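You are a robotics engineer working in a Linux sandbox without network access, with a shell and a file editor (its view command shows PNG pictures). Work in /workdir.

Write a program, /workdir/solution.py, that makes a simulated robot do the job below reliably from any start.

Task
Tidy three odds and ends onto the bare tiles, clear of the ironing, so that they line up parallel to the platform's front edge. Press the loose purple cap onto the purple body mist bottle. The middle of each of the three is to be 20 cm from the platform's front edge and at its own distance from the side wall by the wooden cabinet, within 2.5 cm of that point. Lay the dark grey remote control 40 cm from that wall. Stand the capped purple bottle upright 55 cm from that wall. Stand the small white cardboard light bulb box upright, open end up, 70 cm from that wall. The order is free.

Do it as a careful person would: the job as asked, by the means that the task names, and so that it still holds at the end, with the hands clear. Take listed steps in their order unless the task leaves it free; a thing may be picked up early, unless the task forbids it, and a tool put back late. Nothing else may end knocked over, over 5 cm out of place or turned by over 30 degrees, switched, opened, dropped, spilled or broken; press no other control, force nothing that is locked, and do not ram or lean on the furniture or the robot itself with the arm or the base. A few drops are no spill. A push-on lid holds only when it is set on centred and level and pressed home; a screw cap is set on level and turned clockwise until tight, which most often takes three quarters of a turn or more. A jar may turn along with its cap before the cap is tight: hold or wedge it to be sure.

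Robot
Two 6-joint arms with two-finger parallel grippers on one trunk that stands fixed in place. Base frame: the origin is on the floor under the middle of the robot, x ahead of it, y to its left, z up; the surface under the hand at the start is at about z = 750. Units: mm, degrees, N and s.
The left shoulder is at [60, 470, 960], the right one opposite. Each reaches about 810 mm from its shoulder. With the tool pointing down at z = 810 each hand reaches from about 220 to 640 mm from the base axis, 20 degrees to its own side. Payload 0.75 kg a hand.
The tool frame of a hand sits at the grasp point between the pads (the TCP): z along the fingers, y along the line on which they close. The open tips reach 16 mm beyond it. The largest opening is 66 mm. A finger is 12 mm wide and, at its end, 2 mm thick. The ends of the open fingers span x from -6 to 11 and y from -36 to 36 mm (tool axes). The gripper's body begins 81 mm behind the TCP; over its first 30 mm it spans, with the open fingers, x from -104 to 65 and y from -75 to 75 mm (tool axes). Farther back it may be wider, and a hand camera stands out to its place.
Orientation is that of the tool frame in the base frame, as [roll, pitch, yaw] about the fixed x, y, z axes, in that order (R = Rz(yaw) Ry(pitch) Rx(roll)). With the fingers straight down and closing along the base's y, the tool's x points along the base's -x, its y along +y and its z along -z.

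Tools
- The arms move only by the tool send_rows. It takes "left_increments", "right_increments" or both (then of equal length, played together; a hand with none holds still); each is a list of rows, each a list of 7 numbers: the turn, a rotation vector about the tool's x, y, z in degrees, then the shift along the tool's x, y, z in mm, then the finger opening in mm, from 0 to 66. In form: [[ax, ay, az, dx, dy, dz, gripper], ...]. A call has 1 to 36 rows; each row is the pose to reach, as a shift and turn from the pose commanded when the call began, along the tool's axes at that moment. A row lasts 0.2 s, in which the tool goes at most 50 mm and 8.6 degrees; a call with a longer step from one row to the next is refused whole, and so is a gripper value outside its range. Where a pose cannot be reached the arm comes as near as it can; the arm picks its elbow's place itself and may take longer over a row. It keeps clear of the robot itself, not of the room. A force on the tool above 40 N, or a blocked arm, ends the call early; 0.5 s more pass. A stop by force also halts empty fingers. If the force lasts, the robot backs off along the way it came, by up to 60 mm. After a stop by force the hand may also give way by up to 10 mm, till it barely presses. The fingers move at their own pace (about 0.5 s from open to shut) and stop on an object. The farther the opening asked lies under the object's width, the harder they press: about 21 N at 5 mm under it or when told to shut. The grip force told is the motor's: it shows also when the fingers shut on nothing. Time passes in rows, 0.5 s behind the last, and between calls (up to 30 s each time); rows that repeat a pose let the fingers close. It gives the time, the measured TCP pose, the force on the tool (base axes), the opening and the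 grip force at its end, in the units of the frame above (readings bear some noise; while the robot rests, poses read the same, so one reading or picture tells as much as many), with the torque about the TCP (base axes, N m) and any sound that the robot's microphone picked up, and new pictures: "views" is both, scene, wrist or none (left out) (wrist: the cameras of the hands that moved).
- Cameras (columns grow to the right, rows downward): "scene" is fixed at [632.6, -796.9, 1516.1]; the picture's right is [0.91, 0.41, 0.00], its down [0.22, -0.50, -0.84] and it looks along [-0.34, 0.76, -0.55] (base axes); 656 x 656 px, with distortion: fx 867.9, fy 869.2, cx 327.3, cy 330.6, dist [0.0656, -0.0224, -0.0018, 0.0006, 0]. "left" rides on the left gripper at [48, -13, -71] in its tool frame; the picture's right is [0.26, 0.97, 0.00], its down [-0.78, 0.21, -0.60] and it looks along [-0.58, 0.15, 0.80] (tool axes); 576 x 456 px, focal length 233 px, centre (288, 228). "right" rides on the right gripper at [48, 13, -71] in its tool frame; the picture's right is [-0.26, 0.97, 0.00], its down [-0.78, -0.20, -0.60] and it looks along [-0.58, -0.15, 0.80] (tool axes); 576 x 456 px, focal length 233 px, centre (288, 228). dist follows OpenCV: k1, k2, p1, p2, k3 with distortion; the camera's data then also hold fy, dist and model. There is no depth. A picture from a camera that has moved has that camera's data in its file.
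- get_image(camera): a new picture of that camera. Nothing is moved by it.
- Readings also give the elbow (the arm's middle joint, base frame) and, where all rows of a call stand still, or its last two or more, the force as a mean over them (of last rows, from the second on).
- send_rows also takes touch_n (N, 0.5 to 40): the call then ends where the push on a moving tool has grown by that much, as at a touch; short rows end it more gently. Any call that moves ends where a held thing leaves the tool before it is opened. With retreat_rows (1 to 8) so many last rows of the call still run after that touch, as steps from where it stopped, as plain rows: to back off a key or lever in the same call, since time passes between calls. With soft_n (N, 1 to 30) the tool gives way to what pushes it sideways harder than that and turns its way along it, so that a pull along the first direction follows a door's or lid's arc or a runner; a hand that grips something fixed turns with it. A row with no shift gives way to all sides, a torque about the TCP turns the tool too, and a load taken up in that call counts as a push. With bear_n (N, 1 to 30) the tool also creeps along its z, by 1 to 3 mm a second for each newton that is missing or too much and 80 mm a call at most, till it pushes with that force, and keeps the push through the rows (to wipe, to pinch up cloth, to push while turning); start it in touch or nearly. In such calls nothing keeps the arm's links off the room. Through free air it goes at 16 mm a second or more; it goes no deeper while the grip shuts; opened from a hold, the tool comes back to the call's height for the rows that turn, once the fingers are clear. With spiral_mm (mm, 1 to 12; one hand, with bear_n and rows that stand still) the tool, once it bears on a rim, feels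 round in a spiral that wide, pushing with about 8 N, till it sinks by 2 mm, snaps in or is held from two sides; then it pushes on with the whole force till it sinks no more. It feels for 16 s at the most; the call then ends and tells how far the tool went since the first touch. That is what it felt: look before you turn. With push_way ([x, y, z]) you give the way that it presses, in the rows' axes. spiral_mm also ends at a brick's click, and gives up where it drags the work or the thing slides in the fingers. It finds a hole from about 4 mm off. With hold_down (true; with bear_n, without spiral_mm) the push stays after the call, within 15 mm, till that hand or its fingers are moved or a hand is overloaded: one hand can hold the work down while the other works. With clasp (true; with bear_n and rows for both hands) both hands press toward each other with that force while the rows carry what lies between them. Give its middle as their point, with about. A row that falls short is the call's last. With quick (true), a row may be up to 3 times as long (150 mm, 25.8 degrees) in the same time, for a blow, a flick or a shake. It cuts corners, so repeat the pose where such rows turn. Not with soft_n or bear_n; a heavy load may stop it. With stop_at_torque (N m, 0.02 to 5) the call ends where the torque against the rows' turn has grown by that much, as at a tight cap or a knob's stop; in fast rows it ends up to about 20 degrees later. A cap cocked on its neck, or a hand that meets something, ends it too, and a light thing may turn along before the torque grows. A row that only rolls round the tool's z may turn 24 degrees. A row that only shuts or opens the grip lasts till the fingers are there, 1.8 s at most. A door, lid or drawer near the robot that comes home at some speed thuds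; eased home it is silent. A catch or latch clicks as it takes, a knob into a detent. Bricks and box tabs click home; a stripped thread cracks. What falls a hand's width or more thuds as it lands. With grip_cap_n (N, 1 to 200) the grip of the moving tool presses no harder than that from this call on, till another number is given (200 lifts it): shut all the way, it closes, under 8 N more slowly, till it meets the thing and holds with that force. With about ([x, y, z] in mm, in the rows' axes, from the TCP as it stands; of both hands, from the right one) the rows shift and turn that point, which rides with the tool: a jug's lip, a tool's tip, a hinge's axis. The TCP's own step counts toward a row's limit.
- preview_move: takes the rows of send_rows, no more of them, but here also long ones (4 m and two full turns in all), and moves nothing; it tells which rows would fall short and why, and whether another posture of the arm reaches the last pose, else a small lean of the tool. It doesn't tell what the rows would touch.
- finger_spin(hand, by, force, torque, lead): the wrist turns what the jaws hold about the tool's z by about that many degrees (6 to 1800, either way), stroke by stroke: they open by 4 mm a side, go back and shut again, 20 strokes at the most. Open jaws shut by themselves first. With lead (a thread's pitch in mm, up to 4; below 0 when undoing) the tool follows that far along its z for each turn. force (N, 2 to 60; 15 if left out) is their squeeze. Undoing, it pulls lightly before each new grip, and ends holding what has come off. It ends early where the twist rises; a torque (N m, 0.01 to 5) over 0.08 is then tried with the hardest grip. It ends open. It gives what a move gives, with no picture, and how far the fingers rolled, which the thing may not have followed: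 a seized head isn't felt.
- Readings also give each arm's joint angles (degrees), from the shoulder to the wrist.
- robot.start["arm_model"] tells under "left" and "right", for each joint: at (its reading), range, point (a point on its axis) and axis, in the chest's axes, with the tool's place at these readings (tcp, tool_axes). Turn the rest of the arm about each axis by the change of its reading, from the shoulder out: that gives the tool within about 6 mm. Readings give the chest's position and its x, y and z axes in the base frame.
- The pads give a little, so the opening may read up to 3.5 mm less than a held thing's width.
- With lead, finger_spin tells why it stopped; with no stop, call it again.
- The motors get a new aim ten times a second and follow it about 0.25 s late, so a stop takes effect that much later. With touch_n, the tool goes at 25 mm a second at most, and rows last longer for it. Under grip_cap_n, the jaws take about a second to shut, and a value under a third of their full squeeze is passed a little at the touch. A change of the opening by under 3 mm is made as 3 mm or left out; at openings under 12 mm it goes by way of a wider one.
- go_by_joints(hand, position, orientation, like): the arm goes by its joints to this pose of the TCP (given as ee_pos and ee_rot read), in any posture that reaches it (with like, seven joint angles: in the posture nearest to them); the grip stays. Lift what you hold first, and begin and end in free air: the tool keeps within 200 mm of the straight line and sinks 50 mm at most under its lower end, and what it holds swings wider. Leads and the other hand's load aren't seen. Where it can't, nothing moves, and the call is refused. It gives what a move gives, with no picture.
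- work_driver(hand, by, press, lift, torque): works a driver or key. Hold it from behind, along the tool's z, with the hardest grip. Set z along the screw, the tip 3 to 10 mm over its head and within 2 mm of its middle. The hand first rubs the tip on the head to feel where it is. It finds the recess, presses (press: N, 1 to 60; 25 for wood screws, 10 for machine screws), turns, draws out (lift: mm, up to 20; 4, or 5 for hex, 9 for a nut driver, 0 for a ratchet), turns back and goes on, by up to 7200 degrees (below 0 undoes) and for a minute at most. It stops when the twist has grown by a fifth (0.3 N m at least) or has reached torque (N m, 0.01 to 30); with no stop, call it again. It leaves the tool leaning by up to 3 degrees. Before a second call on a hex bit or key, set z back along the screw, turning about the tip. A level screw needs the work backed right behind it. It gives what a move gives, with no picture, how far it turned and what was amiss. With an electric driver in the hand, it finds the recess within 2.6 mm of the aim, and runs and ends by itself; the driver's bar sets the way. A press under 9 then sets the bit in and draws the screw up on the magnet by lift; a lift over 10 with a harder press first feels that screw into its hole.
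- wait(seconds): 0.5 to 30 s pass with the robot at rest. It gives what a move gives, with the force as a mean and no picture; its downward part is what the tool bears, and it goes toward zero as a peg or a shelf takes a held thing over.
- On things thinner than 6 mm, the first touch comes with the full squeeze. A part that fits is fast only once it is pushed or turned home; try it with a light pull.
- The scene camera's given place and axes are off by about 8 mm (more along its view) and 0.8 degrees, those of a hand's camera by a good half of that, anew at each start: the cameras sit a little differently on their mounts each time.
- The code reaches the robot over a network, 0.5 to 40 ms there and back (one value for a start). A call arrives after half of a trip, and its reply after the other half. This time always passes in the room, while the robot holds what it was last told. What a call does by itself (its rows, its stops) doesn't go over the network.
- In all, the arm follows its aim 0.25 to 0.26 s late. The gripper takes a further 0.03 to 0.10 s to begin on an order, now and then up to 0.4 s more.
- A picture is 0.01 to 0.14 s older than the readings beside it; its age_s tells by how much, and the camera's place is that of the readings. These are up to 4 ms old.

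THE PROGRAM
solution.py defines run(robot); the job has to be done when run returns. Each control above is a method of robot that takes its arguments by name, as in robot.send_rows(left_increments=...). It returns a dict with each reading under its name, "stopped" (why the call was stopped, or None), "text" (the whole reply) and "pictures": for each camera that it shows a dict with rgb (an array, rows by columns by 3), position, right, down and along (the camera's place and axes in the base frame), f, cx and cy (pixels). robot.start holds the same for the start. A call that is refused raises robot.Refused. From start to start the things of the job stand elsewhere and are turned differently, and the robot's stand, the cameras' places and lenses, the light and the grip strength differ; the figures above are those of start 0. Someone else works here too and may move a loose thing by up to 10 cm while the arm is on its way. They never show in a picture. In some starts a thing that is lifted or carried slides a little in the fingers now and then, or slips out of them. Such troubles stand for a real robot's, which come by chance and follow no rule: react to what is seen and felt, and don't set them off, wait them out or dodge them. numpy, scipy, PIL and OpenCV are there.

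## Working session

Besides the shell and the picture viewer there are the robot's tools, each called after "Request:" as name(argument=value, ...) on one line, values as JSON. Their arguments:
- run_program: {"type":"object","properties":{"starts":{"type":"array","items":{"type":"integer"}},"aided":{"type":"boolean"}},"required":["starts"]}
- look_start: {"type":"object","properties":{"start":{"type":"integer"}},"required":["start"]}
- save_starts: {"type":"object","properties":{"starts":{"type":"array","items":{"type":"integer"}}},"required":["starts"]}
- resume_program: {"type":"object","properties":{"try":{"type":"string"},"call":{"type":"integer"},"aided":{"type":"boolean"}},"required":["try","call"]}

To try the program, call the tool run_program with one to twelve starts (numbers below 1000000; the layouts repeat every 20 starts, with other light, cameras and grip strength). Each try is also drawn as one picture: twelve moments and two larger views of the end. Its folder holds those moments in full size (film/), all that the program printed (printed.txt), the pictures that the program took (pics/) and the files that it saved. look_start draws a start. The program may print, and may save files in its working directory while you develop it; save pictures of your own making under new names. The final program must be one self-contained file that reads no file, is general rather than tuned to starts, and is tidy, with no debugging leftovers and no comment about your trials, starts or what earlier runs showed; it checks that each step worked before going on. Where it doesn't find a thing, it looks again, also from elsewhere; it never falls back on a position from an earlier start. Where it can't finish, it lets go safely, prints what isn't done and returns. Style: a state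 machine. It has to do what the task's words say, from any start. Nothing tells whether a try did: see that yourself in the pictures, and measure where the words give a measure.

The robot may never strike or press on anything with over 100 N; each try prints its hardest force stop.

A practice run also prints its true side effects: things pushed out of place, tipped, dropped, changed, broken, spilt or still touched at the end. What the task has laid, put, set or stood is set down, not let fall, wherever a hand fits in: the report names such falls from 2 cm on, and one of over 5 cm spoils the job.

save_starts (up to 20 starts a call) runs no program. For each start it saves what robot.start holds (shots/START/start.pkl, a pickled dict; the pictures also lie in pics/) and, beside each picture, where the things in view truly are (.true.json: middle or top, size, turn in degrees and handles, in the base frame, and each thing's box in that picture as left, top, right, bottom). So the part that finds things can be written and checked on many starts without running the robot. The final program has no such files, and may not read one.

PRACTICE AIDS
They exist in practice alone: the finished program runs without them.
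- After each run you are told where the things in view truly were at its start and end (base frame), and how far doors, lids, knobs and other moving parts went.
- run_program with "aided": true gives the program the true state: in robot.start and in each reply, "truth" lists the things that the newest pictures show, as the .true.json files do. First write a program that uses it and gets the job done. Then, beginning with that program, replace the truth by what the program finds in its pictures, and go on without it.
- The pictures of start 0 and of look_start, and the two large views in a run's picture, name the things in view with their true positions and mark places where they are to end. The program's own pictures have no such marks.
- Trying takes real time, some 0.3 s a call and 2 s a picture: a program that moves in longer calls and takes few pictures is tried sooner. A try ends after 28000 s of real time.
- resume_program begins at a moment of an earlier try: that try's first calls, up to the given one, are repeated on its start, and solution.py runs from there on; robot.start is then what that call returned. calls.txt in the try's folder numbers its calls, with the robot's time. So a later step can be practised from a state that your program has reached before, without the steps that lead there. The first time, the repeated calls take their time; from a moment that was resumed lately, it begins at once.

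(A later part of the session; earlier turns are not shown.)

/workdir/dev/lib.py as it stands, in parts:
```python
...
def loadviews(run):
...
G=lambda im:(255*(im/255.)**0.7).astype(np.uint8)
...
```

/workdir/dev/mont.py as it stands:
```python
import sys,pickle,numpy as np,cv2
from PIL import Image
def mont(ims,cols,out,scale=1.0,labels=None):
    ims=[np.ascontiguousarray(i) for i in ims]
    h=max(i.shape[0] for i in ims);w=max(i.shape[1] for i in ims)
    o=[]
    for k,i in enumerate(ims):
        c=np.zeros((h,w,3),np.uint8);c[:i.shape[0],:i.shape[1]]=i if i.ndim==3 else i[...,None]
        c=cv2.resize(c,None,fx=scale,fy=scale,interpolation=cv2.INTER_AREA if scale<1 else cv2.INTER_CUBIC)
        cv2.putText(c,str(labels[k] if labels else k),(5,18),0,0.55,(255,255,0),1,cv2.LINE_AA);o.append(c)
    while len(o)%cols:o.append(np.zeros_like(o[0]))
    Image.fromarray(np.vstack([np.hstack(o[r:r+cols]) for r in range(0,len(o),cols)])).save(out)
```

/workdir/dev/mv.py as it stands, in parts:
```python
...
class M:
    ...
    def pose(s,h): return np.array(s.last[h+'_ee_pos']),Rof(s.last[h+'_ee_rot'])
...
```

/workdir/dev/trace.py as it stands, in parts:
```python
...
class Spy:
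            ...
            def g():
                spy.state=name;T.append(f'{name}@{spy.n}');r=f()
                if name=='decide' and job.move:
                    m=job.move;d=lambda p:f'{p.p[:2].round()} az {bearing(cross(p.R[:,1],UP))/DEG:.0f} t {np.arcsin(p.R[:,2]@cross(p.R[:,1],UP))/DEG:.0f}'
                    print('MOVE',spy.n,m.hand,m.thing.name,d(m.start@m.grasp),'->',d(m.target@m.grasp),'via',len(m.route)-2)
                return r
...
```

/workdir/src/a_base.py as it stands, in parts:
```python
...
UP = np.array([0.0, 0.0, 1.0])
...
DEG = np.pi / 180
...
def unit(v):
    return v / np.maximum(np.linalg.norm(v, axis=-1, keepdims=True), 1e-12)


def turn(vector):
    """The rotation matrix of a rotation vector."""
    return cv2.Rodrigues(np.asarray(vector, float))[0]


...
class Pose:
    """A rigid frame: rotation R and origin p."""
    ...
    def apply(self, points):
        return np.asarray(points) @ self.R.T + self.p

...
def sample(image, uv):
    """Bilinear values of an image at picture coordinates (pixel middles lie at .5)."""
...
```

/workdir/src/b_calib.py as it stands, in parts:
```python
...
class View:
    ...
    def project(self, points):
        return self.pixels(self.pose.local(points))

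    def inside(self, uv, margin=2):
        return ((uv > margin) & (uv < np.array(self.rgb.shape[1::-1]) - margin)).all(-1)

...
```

Request:
run_program(starts=[21,23,24,25,26,27,28,29,30,31,33,34], aided=true)

```text
start 21: the program ran to its end; ended at 296 s after 247 calls; force stops 0; side effects: none; picture: runs/015_start21/film.png
truly, at the start (base frame, mm): body mist bottle middle [480.0, 33.0, 819.0], turned -4.0 degrees; remote control middle [310.0, 486.0, 759.0], turned -70.0 degrees; tiled platform top [770.0, -70.0, 750.0], turned -90.0 degrees; light bulb box middle [285.0, -168.0, 809.0], turned -167.0 degrees; body mist cap middle [320.0, -50.0, 766.0], turned -90.0 degrees; pink eraser middle [300.0, -280.0, 755.0], turned -90.0 degrees
truly, at the end (base frame, mm): body mist bottle middle [414.0, 131.0, 818.0], turned 0.0 degrees; remote control middle [412.0, 280.0, 759.0], turned 180.0 degrees; light bulb box middle [409.0, -19.0, 809.0], turned -89.0 degrees; body mist cap middle [414.0, 131.0, 883.0], turned -45.0 degrees; pink eraser middle [300.0, -280.0, 755.0], turned -90.0 degrees
MOVE 20 left bottle [476.  30.] az -49 t 15 -> [407. 127.] az -45 t 15 via 0
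MOVE 65 left cap [316. -52.] az -90 t 22 -> [411. 128.] az -45 t 22 via 0
   # 99 ['heard: snap']
MOVE 114 right box [ 280. -171.] az 103 t 15 -> [406. -23.] az 90 t 15 via 0
approach: moved box
MOVE 132 right box [ 334. -115.] az 15 t 15 -> [406. -23.] az 90 t 15 via 0
MOVE 180 left remote [310. 483.] az 20 t 0 -> [408. 277.] az -90 t 0 via 0
carry: stopped in row 12 (left hand): the held thing left the tool; the commanded pose is now the measured one
put_back: the remote is not in the fingers
MOVE 208 left remote [333. 427.] az -12 t 0 -> [408. 277.] az -90 t 0 via 0
All done.
cpu 30 pics 91

start 23: the program ran to its end; ended at 234 s after 196 calls; force stops 0; side effects: none; picture: runs/015_start23/film.png
truly, at the start (base frame, mm): body mist bottle middle [480.0, 34.0, 819.0], turned -122.0 degrees; remote control middle [320.0, 485.0, 759.0], turned -70.0 degrees; tiled platform top [770.0, -70.0, 750.0], turned -90.0 degrees; light bulb box middle [366.0, -140.0, 809.0], turned 144.0 degrees; body mist cap middle [320.0, -50.0, 766.0], turned -90.0 degrees; pink eraser middle [300.0, -280.0, 755.0], turned -90.0 degrees
truly, at the end (base frame, mm): body mist bottle middle [413.0, 131.0, 818.0], turned -120.0 degrees; remote control middle [411.0, 281.0, 759.0], turned -180.0 degrees; light bulb box middle [410.0, -20.0, 809.0], turned -180.0 degrees; body mist cap middle [413.0, 131.0, 883.0], turned -90.0 degrees; pink eraser middle [300.0, -280.0, 755.0], turned -90.0 degrees
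MOVE 20 left bottle [482.  28.] az -48 t 15 -> [413. 125.] az -46 t 15 via 0
MOVE 62 left cap [321. -54.] az -46 t 22 -> [416. 126.] az -46 t 22 via 0
   # 94 ['heard: snap']
MOVE 109 right box [ 366. -144.] az 54 t 15 -> [411. -25.] az 89 t 15 via 0
MOVE 155 left remote [326. 481.] az 20 t 0 -> [415. 275.] az -91 t 0 via 0
All done.
cpu 23 pics 72

start 24: the program ran to its end; ended at 240 s after 201 calls; force stops 0; side effects: none; picture: runs/015_start24/film.png
truly, at the start (base frame, mm): body mist bottle middle [510.0, -113.0, 818.0], turned -108.0 degrees; remote control middle [342.0, 243.0, 759.0], turned -70.0 degrees; tiled platform top [820.0, -120.0, 750.0], turned -90.0 degrees; light bulb box middle [347.0, -225.0, 809.0], turned 59.0 degrees; body mist cap middle [370.0, -100.0, 766.0], turned -90.0 degrees; pink eraser middle [350.0, -330.0, 755.0], turned -90.0 degrees
truly, at the end (base frame, mm): body mist bottle middle [455.0, 83.0, 818.0], turned -45.0 degrees; remote control middle [461.0, 228.0, 759.0], turned 180.0 degrees; light bulb box middle [461.0, -69.0, 809.0], turned 89.0 degrees; pink eraser middle [350.0, -330.0, 755.0], turned -90.0 degrees; body mist cap middle [455.0, 83.0, 883.0], turned -89.0 degrees
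MOVE 20 right bottle [ 513. -116.] az -3 t 38 -> [464.  77.] az 60 t 38 via 0
MOVE 66 left cap [ 373. -101.] az -60 t 30 -> [461.  80.] az -60 t 30 via 0
   # 98 ['heard: snap']
MOVE 113 right box [ 350. -226.] az 59 t 7 -> [463. -73.] az 90 t 7 via 0
MOVE 163 left remote [346. 242.] az 20 t 7 -> [464. 227.] az -90 t 7 via 0
All done.
cpu 23 pics 73

start 25: the program ran to its end; ended at 328 s after 268 calls; force stops 0; side effects: none; picture: runs/015_start25/film.png
truly, at the start (base frame, mm): body mist bottle middle [319.0, 88.0, 818.0], turned -137.0 degrees; remote control middle [274.0, 343.0, 759.0], turned -70.0 degrees; tiled platform top [770.0, -20.0, 750.0], turned -90.0 degrees; light bulb box middle [408.0, -188.0, 809.0], turned -19.0 degrees; body mist cap middle [320.0, 0.0, 766.0], turned -90.0 degrees; pink eraser middle [300.0, -230.0, 755.0], turned -90.0 degrees
truly, at the end (base frame, mm): body mist bottle middle [410.0, 178.0, 818.0], turned -135.0 degrees; remote control middle [410.0, 331.0, 759.0], turned 180.0 degrees; tiled platform top [770.0, -20.0, 750.0], turned -90.0 degrees; light bulb box middle [410.0, 31.0, 809.0], turned 0.0 degrees; body mist cap middle [410.0, 178.0, 883.0], turned -71.0 degrees; pink eraser middle [300.0, -230.0, 755.0], turned -90.0 degrees
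MOVE 20 left bottle [315.  87.] az -47 t 15 -> [405. 179.] az -45 t 15 via 0
MOVE 60 left cap [316.  -1.] az -60 t 15 -> [404. 177.] az -45 t 15 via 0
   # 90 ['heard: snap']
MOVE 105 right box [ 404. -189.] az 71 t 15 -> [406.  29.] az 90 t 15 via 0
MOVE 154 left remote [269. 342.] az 20 t -15 -> [405. 329.] az 90 t -15 via 0
grip: stopped in row 4 (left hand): the held thing left the tool; the commanded pose is now the measured one
put_back: the remote is not in the fingers
MOVE 182 left remote [268. 342.] az 21 t -15 -> [405. 329.] az 90 t -15 via 0
approach: moved remote
MOVE 200 left remote [335. 293.] az 19 t 0 -> [405. 329.] az -90 t 0 via 1
carry: stopped in row 9 (left hand): the held thing left the tool; the commanded pose is now the measured one
put_back: the remote is not in the fingers
MOVE 230 left remote [340. 315.] az -2 t 0 -> [405. 329.] az -90 t 0 via 1
All done.
cpu 33 pics 100

start 26: the program ran to its end; ended at 224 s after 190 calls; force stops 0; side effects: none; picture: runs/015_start26/film.png
truly, at the start (base frame, mm): body mist bottle middle [478.0, 130.0, 819.0], turned -123.0 degrees; remote control middle [313.0, 401.0, 759.0], turned -70.0 degrees; tiled platform top [770.0, -20.0, 750.0], turned -90.0 degrees; light bulb box middle [405.0, -4.0, 809.0], turned -131.0 degrees; body mist cap middle [320.0, 0.0, 766.0], turned -90.0 degrees; pink eraser middle [300.0, -230.0, 755.0], turned -90.0 degrees
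truly, at the end (base frame, mm): body mist bottle middle [413.0, 179.0, 818.0], turned -120.0 degrees; remote control middle [409.0, 330.0, 759.0], turned -180.0 degrees; light bulb box middle [409.0, 30.0, 809.0], turned -90.0 degrees; body mist cap middle [413.0, 179.0, 883.0], turned -90.0 degrees; pink eraser middle [300.0, -230.0, 755.0], turned -90.0 degrees
MOVE 20 left bottle [476. 126.] az -48 t 15 -> [408. 177.] az -45 t 15 via 0
MOVE 64 left cap [317.  -3.] az -30 t 22 -> [411. 176.] az -30 t 22 via 0
   # 95 ['heard: snap']
MOVE 110 right box [402.  -8.] az 49 t 23 -> [407.  27.] az 90 t 22 via 0
MOVE 152 left remote [312. 398.] az 20 t 0 -> [409. 327.] az -90 t 0 via 0
All done.
cpu 22 pics 71

start 27: the program ran to its end; ended at 237 s after 205 calls; force stops 0; side effects: none; picture: runs/015_start27/film.png
truly, at the start (base frame, mm): body mist bottle middle [491.0, 31.0, 818.0], turned -36.0 degrees; remote control middle [455.0, 456.0, 759.0], turned -70.0 degrees; tiled platform top [820.0, -20.0, 750.0], turned -90.0 degrees; light bulb box middle [461.0, -58.0, 809.0], turned -66.0 degrees; body mist cap middle [370.0, 0.0, 766.0], turned -90.0 degrees; pink eraser middle [350.0, -230.0, 755.0], turned -90.0 degrees
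truly, at the end (base frame, mm): body mist bottle middle [463.0, 182.0, 818.0], turned -30.0 degrees; remote control middle [461.0, 330.0, 759.0], turned 180.0 degrees; light bulb box middle [460.0, 31.0, 809.0], turned -45.0 degrees; body mist cap middle [463.0, 182.0, 883.0], turned -90.0 degrees; pink eraser middle [350.0, -230.0, 755.0], turned -90.0 degrees
MOVE 20 left bottle [489.  33.] az -66 t 22 -> [458. 182.] az -60 t 22 via 0
MOVE 63 left cap [369.   2.] az -30 t 23 -> [462. 183.] az -30 t 22 via 0
   # 97 ['heard: snap']
MOVE 112 right box [459. -57.] az 24 t 22 -> [458.  32.] az 45 t 22 via 0
MOVE 167 left remote [453. 458.] az 20 t 7 -> [458. 332.] az -90 t 7 via 0
All done.
cpu 24 pics 71

start 28: the program ran to its end; ended at 229 s after 198 calls; force stops 0; side effects: none; picture: runs/015_start28/film.png
truly, at the start (base frame, mm): body mist bottle middle [411.0, 79.0, 818.0], turned -43.0 degrees; remote control middle [409.0, 323.0, 759.0], turned -70.0 degrees; tiled platform top [820.0, -120.0, 750.0], turned -90.0 degrees; light bulb box middle [324.0, -229.0, 809.0], turned 145.0 degrees; body mist cap middle [370.0, -100.0, 766.0], turned -90.0 degrees; pink eraser middle [350.0, -330.0, 755.0], turned -90.0 degrees
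truly, at the end (base frame, mm): body mist bottle middle [460.0, 80.0, 818.0], turned -45.0 degrees; remote control middle [460.0, 230.0, 759.0], turned -179.0 degrees; light bulb box middle [459.0, -71.0, 809.0], turned -180.0 degrees; pink eraser middle [350.0, -330.0, 755.0], turned -90.0 degrees; body mist cap middle [460.0, 80.0, 883.0], turned -75.0 degrees
MOVE 20 left bottle [412.  80.] az -43 t 15 -> [461.  81.] az -45 t 15 via 0
MOVE 62 left cap [371. -99.] az -75 t 30 -> [461.  82.] az -60 t 30 via 0
   # 97 ['heard: snap']
MOVE 112 right box [ 325. -227.] az 55 t 7 -> [461. -69.] az 90 t 7 via 0
MOVE 160 left remote [410. 325.] az 20 t 7 -> [461. 231.] az -90 t 7 via 0
All done.
cpu 22 pics 71

start 29: the program ran to its end; ended at 239 s after 200 calls; force stops 0; side effects: none; picture: runs/015_start29/film.png
truly, at the start (base frame, mm): body mist bottle middle [374.0, 128.0, 818.0], turned -152.0 degrees; remote control middle [279.0, 363.0, 759.0], turned -70.0 degrees; tiled platform top [770.0, -20.0, 750.0], turned -90.0 degrees; light bulb box middle [302.0, -156.0, 809.0], turned 125.0 degrees; body mist cap middle [320.0, 0.0, 766.0], turned -90.0 degrees; pink eraser middle [300.0, -230.0, 755.0], turned -90.0 degrees
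truly, at the end (base frame, mm): body mist bottle middle [413.0, 177.0, 818.0], turned -149.0 degrees; remote control middle [414.0, 326.0, 759.0], turned -1.0 degrees; tiled platform top [770.0, -20.0, 750.0], turned -90.0 degrees; light bulb box middle [416.0, 27.0, 809.0], turned -179.0 degrees; body mist cap middle [413.0, 177.0, 883.0], turned -60.0 degrees; pink eraser middle [300.0, -230.0, 755.0], turned -90.0 degrees
MOVE 20 left bottle [374. 130.] az -47 t 15 -> [409. 182.] az -45 t 15 via 0
MOVE 63 left cap [319.   3.] az -74 t 15 -> [410. 181.] az -45 t 15 via 0
   # 97 ['heard: snap']
MOVE 112 right box [ 302. -153.] az 36 t 15 -> [410.  32.] az 90 t 15 via 0
MOVE 162 left remote [274. 366.] az 21 t -15 -> [408. 332.] az 90 t -15 via 0
All done.
cpu 23 pics 72

start 30: the program ran to its end; ended at 230 s after 195 calls; force stops 0; side effects: none; picture: runs/015_start30/film.png
truly, at the start (base frame, mm): body mist bottle middle [386.0, -84.0, 818.0], turned -141.0 degrees; remote control middle [342.0, 359.0, 759.0], turned -70.0 degrees; tiled platform top [770.0, -120.0, 750.0], turned -90.0 degrees; light bulb box middle [368.0, -199.0, 809.0], turned 72.0 degrees; body mist cap middle [320.0, -100.0, 766.0], turned -90.0 degrees; pink eraser middle [300.0, -330.0, 755.0], turned -90.0 degrees
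truly, at the end (base frame, mm): body mist bottle middle [411.0, 78.0, 818.0], turned -135.0 degrees; remote control middle [412.0, 232.0, 759.0], turned -180.0 degrees; light bulb box middle [411.0, -70.0, 809.0], turned 90.0 degrees; pink eraser middle [300.0, -330.0, 755.0], turned -90.0 degrees; body mist cap middle [411.0, 78.0, 883.0], turned -74.0 degrees
MOVE 20 left bottle [387. -84.] az -66 t 23 -> [411.  80.] az -60 t 23 via 0
MOVE 66 left cap [ 321. -100.] az -60 t 22 -> [411.  79.] az -45 t 23 via 0
   # 96 ['heard: snap']
MOVE 111 right box [ 369. -200.] az 72 t 7 -> [411. -70.] az 90 t 7 via 0
MOVE 157 left remote [342. 358.] az 20 t 0 -> [410. 230.] az -90 t 0 via 0
All done.
cpu 23 pics 72

start 31: the program ran to its end; ended at 270 s after 223 calls; force stops 0; side effects: none; picture: runs/015_start31/film.png
truly, at the start (base frame, mm): body mist bottle middle [395.0, 2.0, 818.0], turned 40.0 degrees; remote control middle [357.0, 390.0, 759.0], turned -70.0 degrees; tiled platform top [770.0, -120.0, 750.0], turned -90.0 degrees; light bulb box middle [273.0, -229.0, 809.0], turned 67.0 degrees; body mist cap middle [320.0, -100.0, 766.0], turned -90.0 degrees; pink eraser middle [300.0, -330.0, 755.0], turned -90.0 degrees
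truly, at the end (base frame, mm): body mist bottle middle [410.0, 79.0, 818.0], turned 47.0 degrees; remote control middle [410.0, 229.0, 759.0], turned 180.0 degrees; tiled platform top [770.0, -120.0, 750.0], turned -90.0 degrees; light bulb box middle [410.0, -71.0, 809.0], turned 90.0 degrees; pink eraser middle [300.0, -330.0, 755.0], turned -90.0 degrees; body mist cap middle [410.0, 79.0, 883.0], turned -45.0 degrees
MOVE 20 left bottle [398.  -3.] az -50 t 15 -> [414.  75.] az -45 t 15 via 0
MOVE 64 left cap [ 323. -104.] az -90 t 22 -> [414.  74.] az -45 t 22 via 0
   # 102 ['heard: snap']
MOVE 117 right box [ 275. -233.] az 67 t 7 -> [413. -75.] az 90 t 8 via 0
approach: moved box
MOVE 135 right box [ 334. -266.] az 68 t 7 -> [413. -75.] az 90 t 8 via 0
MOVE 184 left remote [363. 385.] az 20 t 0 -> [415. 225.] az -90 t 0 via 0
All done.
cpu 26 pics 80

start 33: the program ran to its end; ended at 283 s after 242 calls; force stops 0; side effects: none; picture: runs/015_start33/film.png
truly, at the start (base frame, mm): body mist bottle middle [447.0, 69.0, 818.0], turned 103.0 degrees; remote control middle [336.0, 540.0, 759.0], turned -70.0 degrees; tiled platform top [770.0, -20.0, 750.0], turned -90.0 degrees; light bulb box middle [410.0, -175.0, 809.0], turned -114.0 degrees; body mist cap middle [320.0, 0.0, 766.0], turned -90.0 degrees; pink eraser middle [300.0, -230.0, 755.0], turned -90.0 degrees
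truly, at the end (base frame, mm): body mist bottle middle [412.0, 180.0, 818.0], turned 90.0 degrees; remote control middle [412.0, 330.0, 759.0], turned -180.0 degrees; light bulb box middle [412.0, 34.0, 809.0], turned -90.0 degrees; body mist cap middle [412.0, 180.0, 883.0], turned -85.0 degrees; pink eraser middle [300.0, -230.0, 755.0], turned -90.0 degrees
MOVE 20 left bottle [443.  70.] az -47 t 15 -> [406. 181.] az -45 t 15 via 0
MOVE 63 left cap [316.   1.] az -60 t 15 -> [407. 180.] az -45 t 15 via 0
   # 95 ['heard: snap']
MOVE 110 left bottle [399. 169.] az -39 t 15 -> [406. 181.] az -45 t 15 via 0
MOVE 156 right box [ 406. -175.] az 66 t 15 -> [406.  31.] az 90 t 15 via 0
MOVE 201 left remote [332. 540.] az 20 t 0 -> [406. 331.] az -90 t 0 via 0
All done.
cpu 29 pics 86

start 34: the program ran to its end; ended at 235 s after 199 calls; force stops 0; side effects: none; picture: runs/015_start34/film.png
truly, at the start (base frame, mm): body mist bottle middle [485.0, -24.0, 818.0], turned -27.0 degrees; remote control middle [443.0, 337.0, 759.0], turned -70.0 degrees; tiled platform top [820.0, -70.0, 750.0], turned -90.0 degrees; light bulb box middle [478.0, -131.0, 809.0], turned -7.0 degrees; body mist cap middle [370.0, -50.0, 766.0], turned -90.0 degrees; pink eraser middle [350.0, -280.0, 755.0], turned -90.0 degrees
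truly, at the end (base frame, mm): body mist bottle middle [462.0, 129.0, 818.0], turned -30.0 degrees; remote control middle [460.0, 279.0, 759.0], turned 180.0 degrees; light bulb box middle [461.0, -19.0, 809.0], turned 0.0 degrees; body mist cap middle [462.0, 129.0, 883.0], turned -91.0 degrees; pink eraser middle [350.0, -280.0, 755.0], turned -90.0 degrees
MOVE 20 left bottle [480. -22.] az -57 t 22 -> [455. 132.] az -60 t 22 via 0
MOVE 67 left cap [366. -49.] az -45 t 22 -> [457. 130.] az -45 t 22 via 0
   # 100 ['heard: snap']
MOVE 115 right box [ 474. -129.] az 83 t 22 -> [455. -18.] az 90 t 22 via 0
MOVE 161 left remote [438. 339.] az 20 t 7 -> [455. 282.] az -90 t 7 via 0
All done.
cpu 21 pics 71
```

```bash
cd /workdir/dev; cat >> lib.py <<'E'
KEY={'bottle':'bottle','cap':'cap','box':'box','remote':'control'}
def tframe(x,truth):
    off=np.array(truth['platform']['top'])-[770,-70,750];g=Pose(turn(UP*x[2]),x[[0,1,3]])
    node=np.array([400,200,750.])+off;k=np.round((node-g.p)/400)*[400,400,0]
    return Pose(g.R,g.apply(k)-g.R@node),off
def tpose(x,v,name):
    t=v.truth[KEY[name]];W=tframe(x,v.truth)[0];h={'bottle':136,'cap':32,'box':118,'remote':17}[name]
    return Pose(W.R@turn(UP*(t['yaw']+(90 if name=='remote' else 0))*DEG),W.apply(t['centre'])-UP*h/2)
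RUNS=sorted(os.path.basename(p) for p in glob.glob('/workdir/runs/01[45]_*'))
E
cat > s1.py <<'E'
from lib import *
# best views of each box side, rectified
best={}
for run in RUNS[:10]:
    st,x,V=loadviews(run)
    for i,v in enumerate(V):
        if v.tool is None or 'box' not in v.truth or not v.fresh or 'box' not in v.fresh or v.job['holding']: continue
        P=tpose(x,v,'box')
        for k in range(5):
            F=P@Pose(turn(UP*k*np.pi/2),np.zeros(3))
            if k<4:
                a,b=np.meshgrid(np.arange(-45,45,.4),np.arange(130,-10,-.4));pts=np.dstack([a*0+30,a,b]);n=F.R[:,0];c=F.apply([30,0,60])
            else:
                a,b=np.meshgrid(np.arange(-45,45,.4),np.arange(70,-70,-.4));pts=np.dstack([a,b,a*0+116]);n=UP;c=F.apply([0,0,118])
            uv=v.project(F.apply(pts[::10,::10]))
            if v.inside(uv).mean()<0.9: continue
            d=v.pose.p-c;sc=(unit(d)@n)**2/np.linalg.norm(d)
            if unit(d)@n>0: best.setdefault(k,[]).append((sc,run,i,sample(G(v.rgb),v.project(F.apply(pts)))))
            if k in best: best[k]=sorted(best[k],key=lambda t:-t[0])[:4]
ims=[];lab=[]
for j in(0,2):
    for k in range(5): ims.append(best[k][j][3]);lab.append(f'{k} {best[k][j][1][4:]} {best[k][j][2]}')
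mont(ims,5,'../tmp/a.png',1.3,lab)
E
python s1.py
```

```text
(no output)
```

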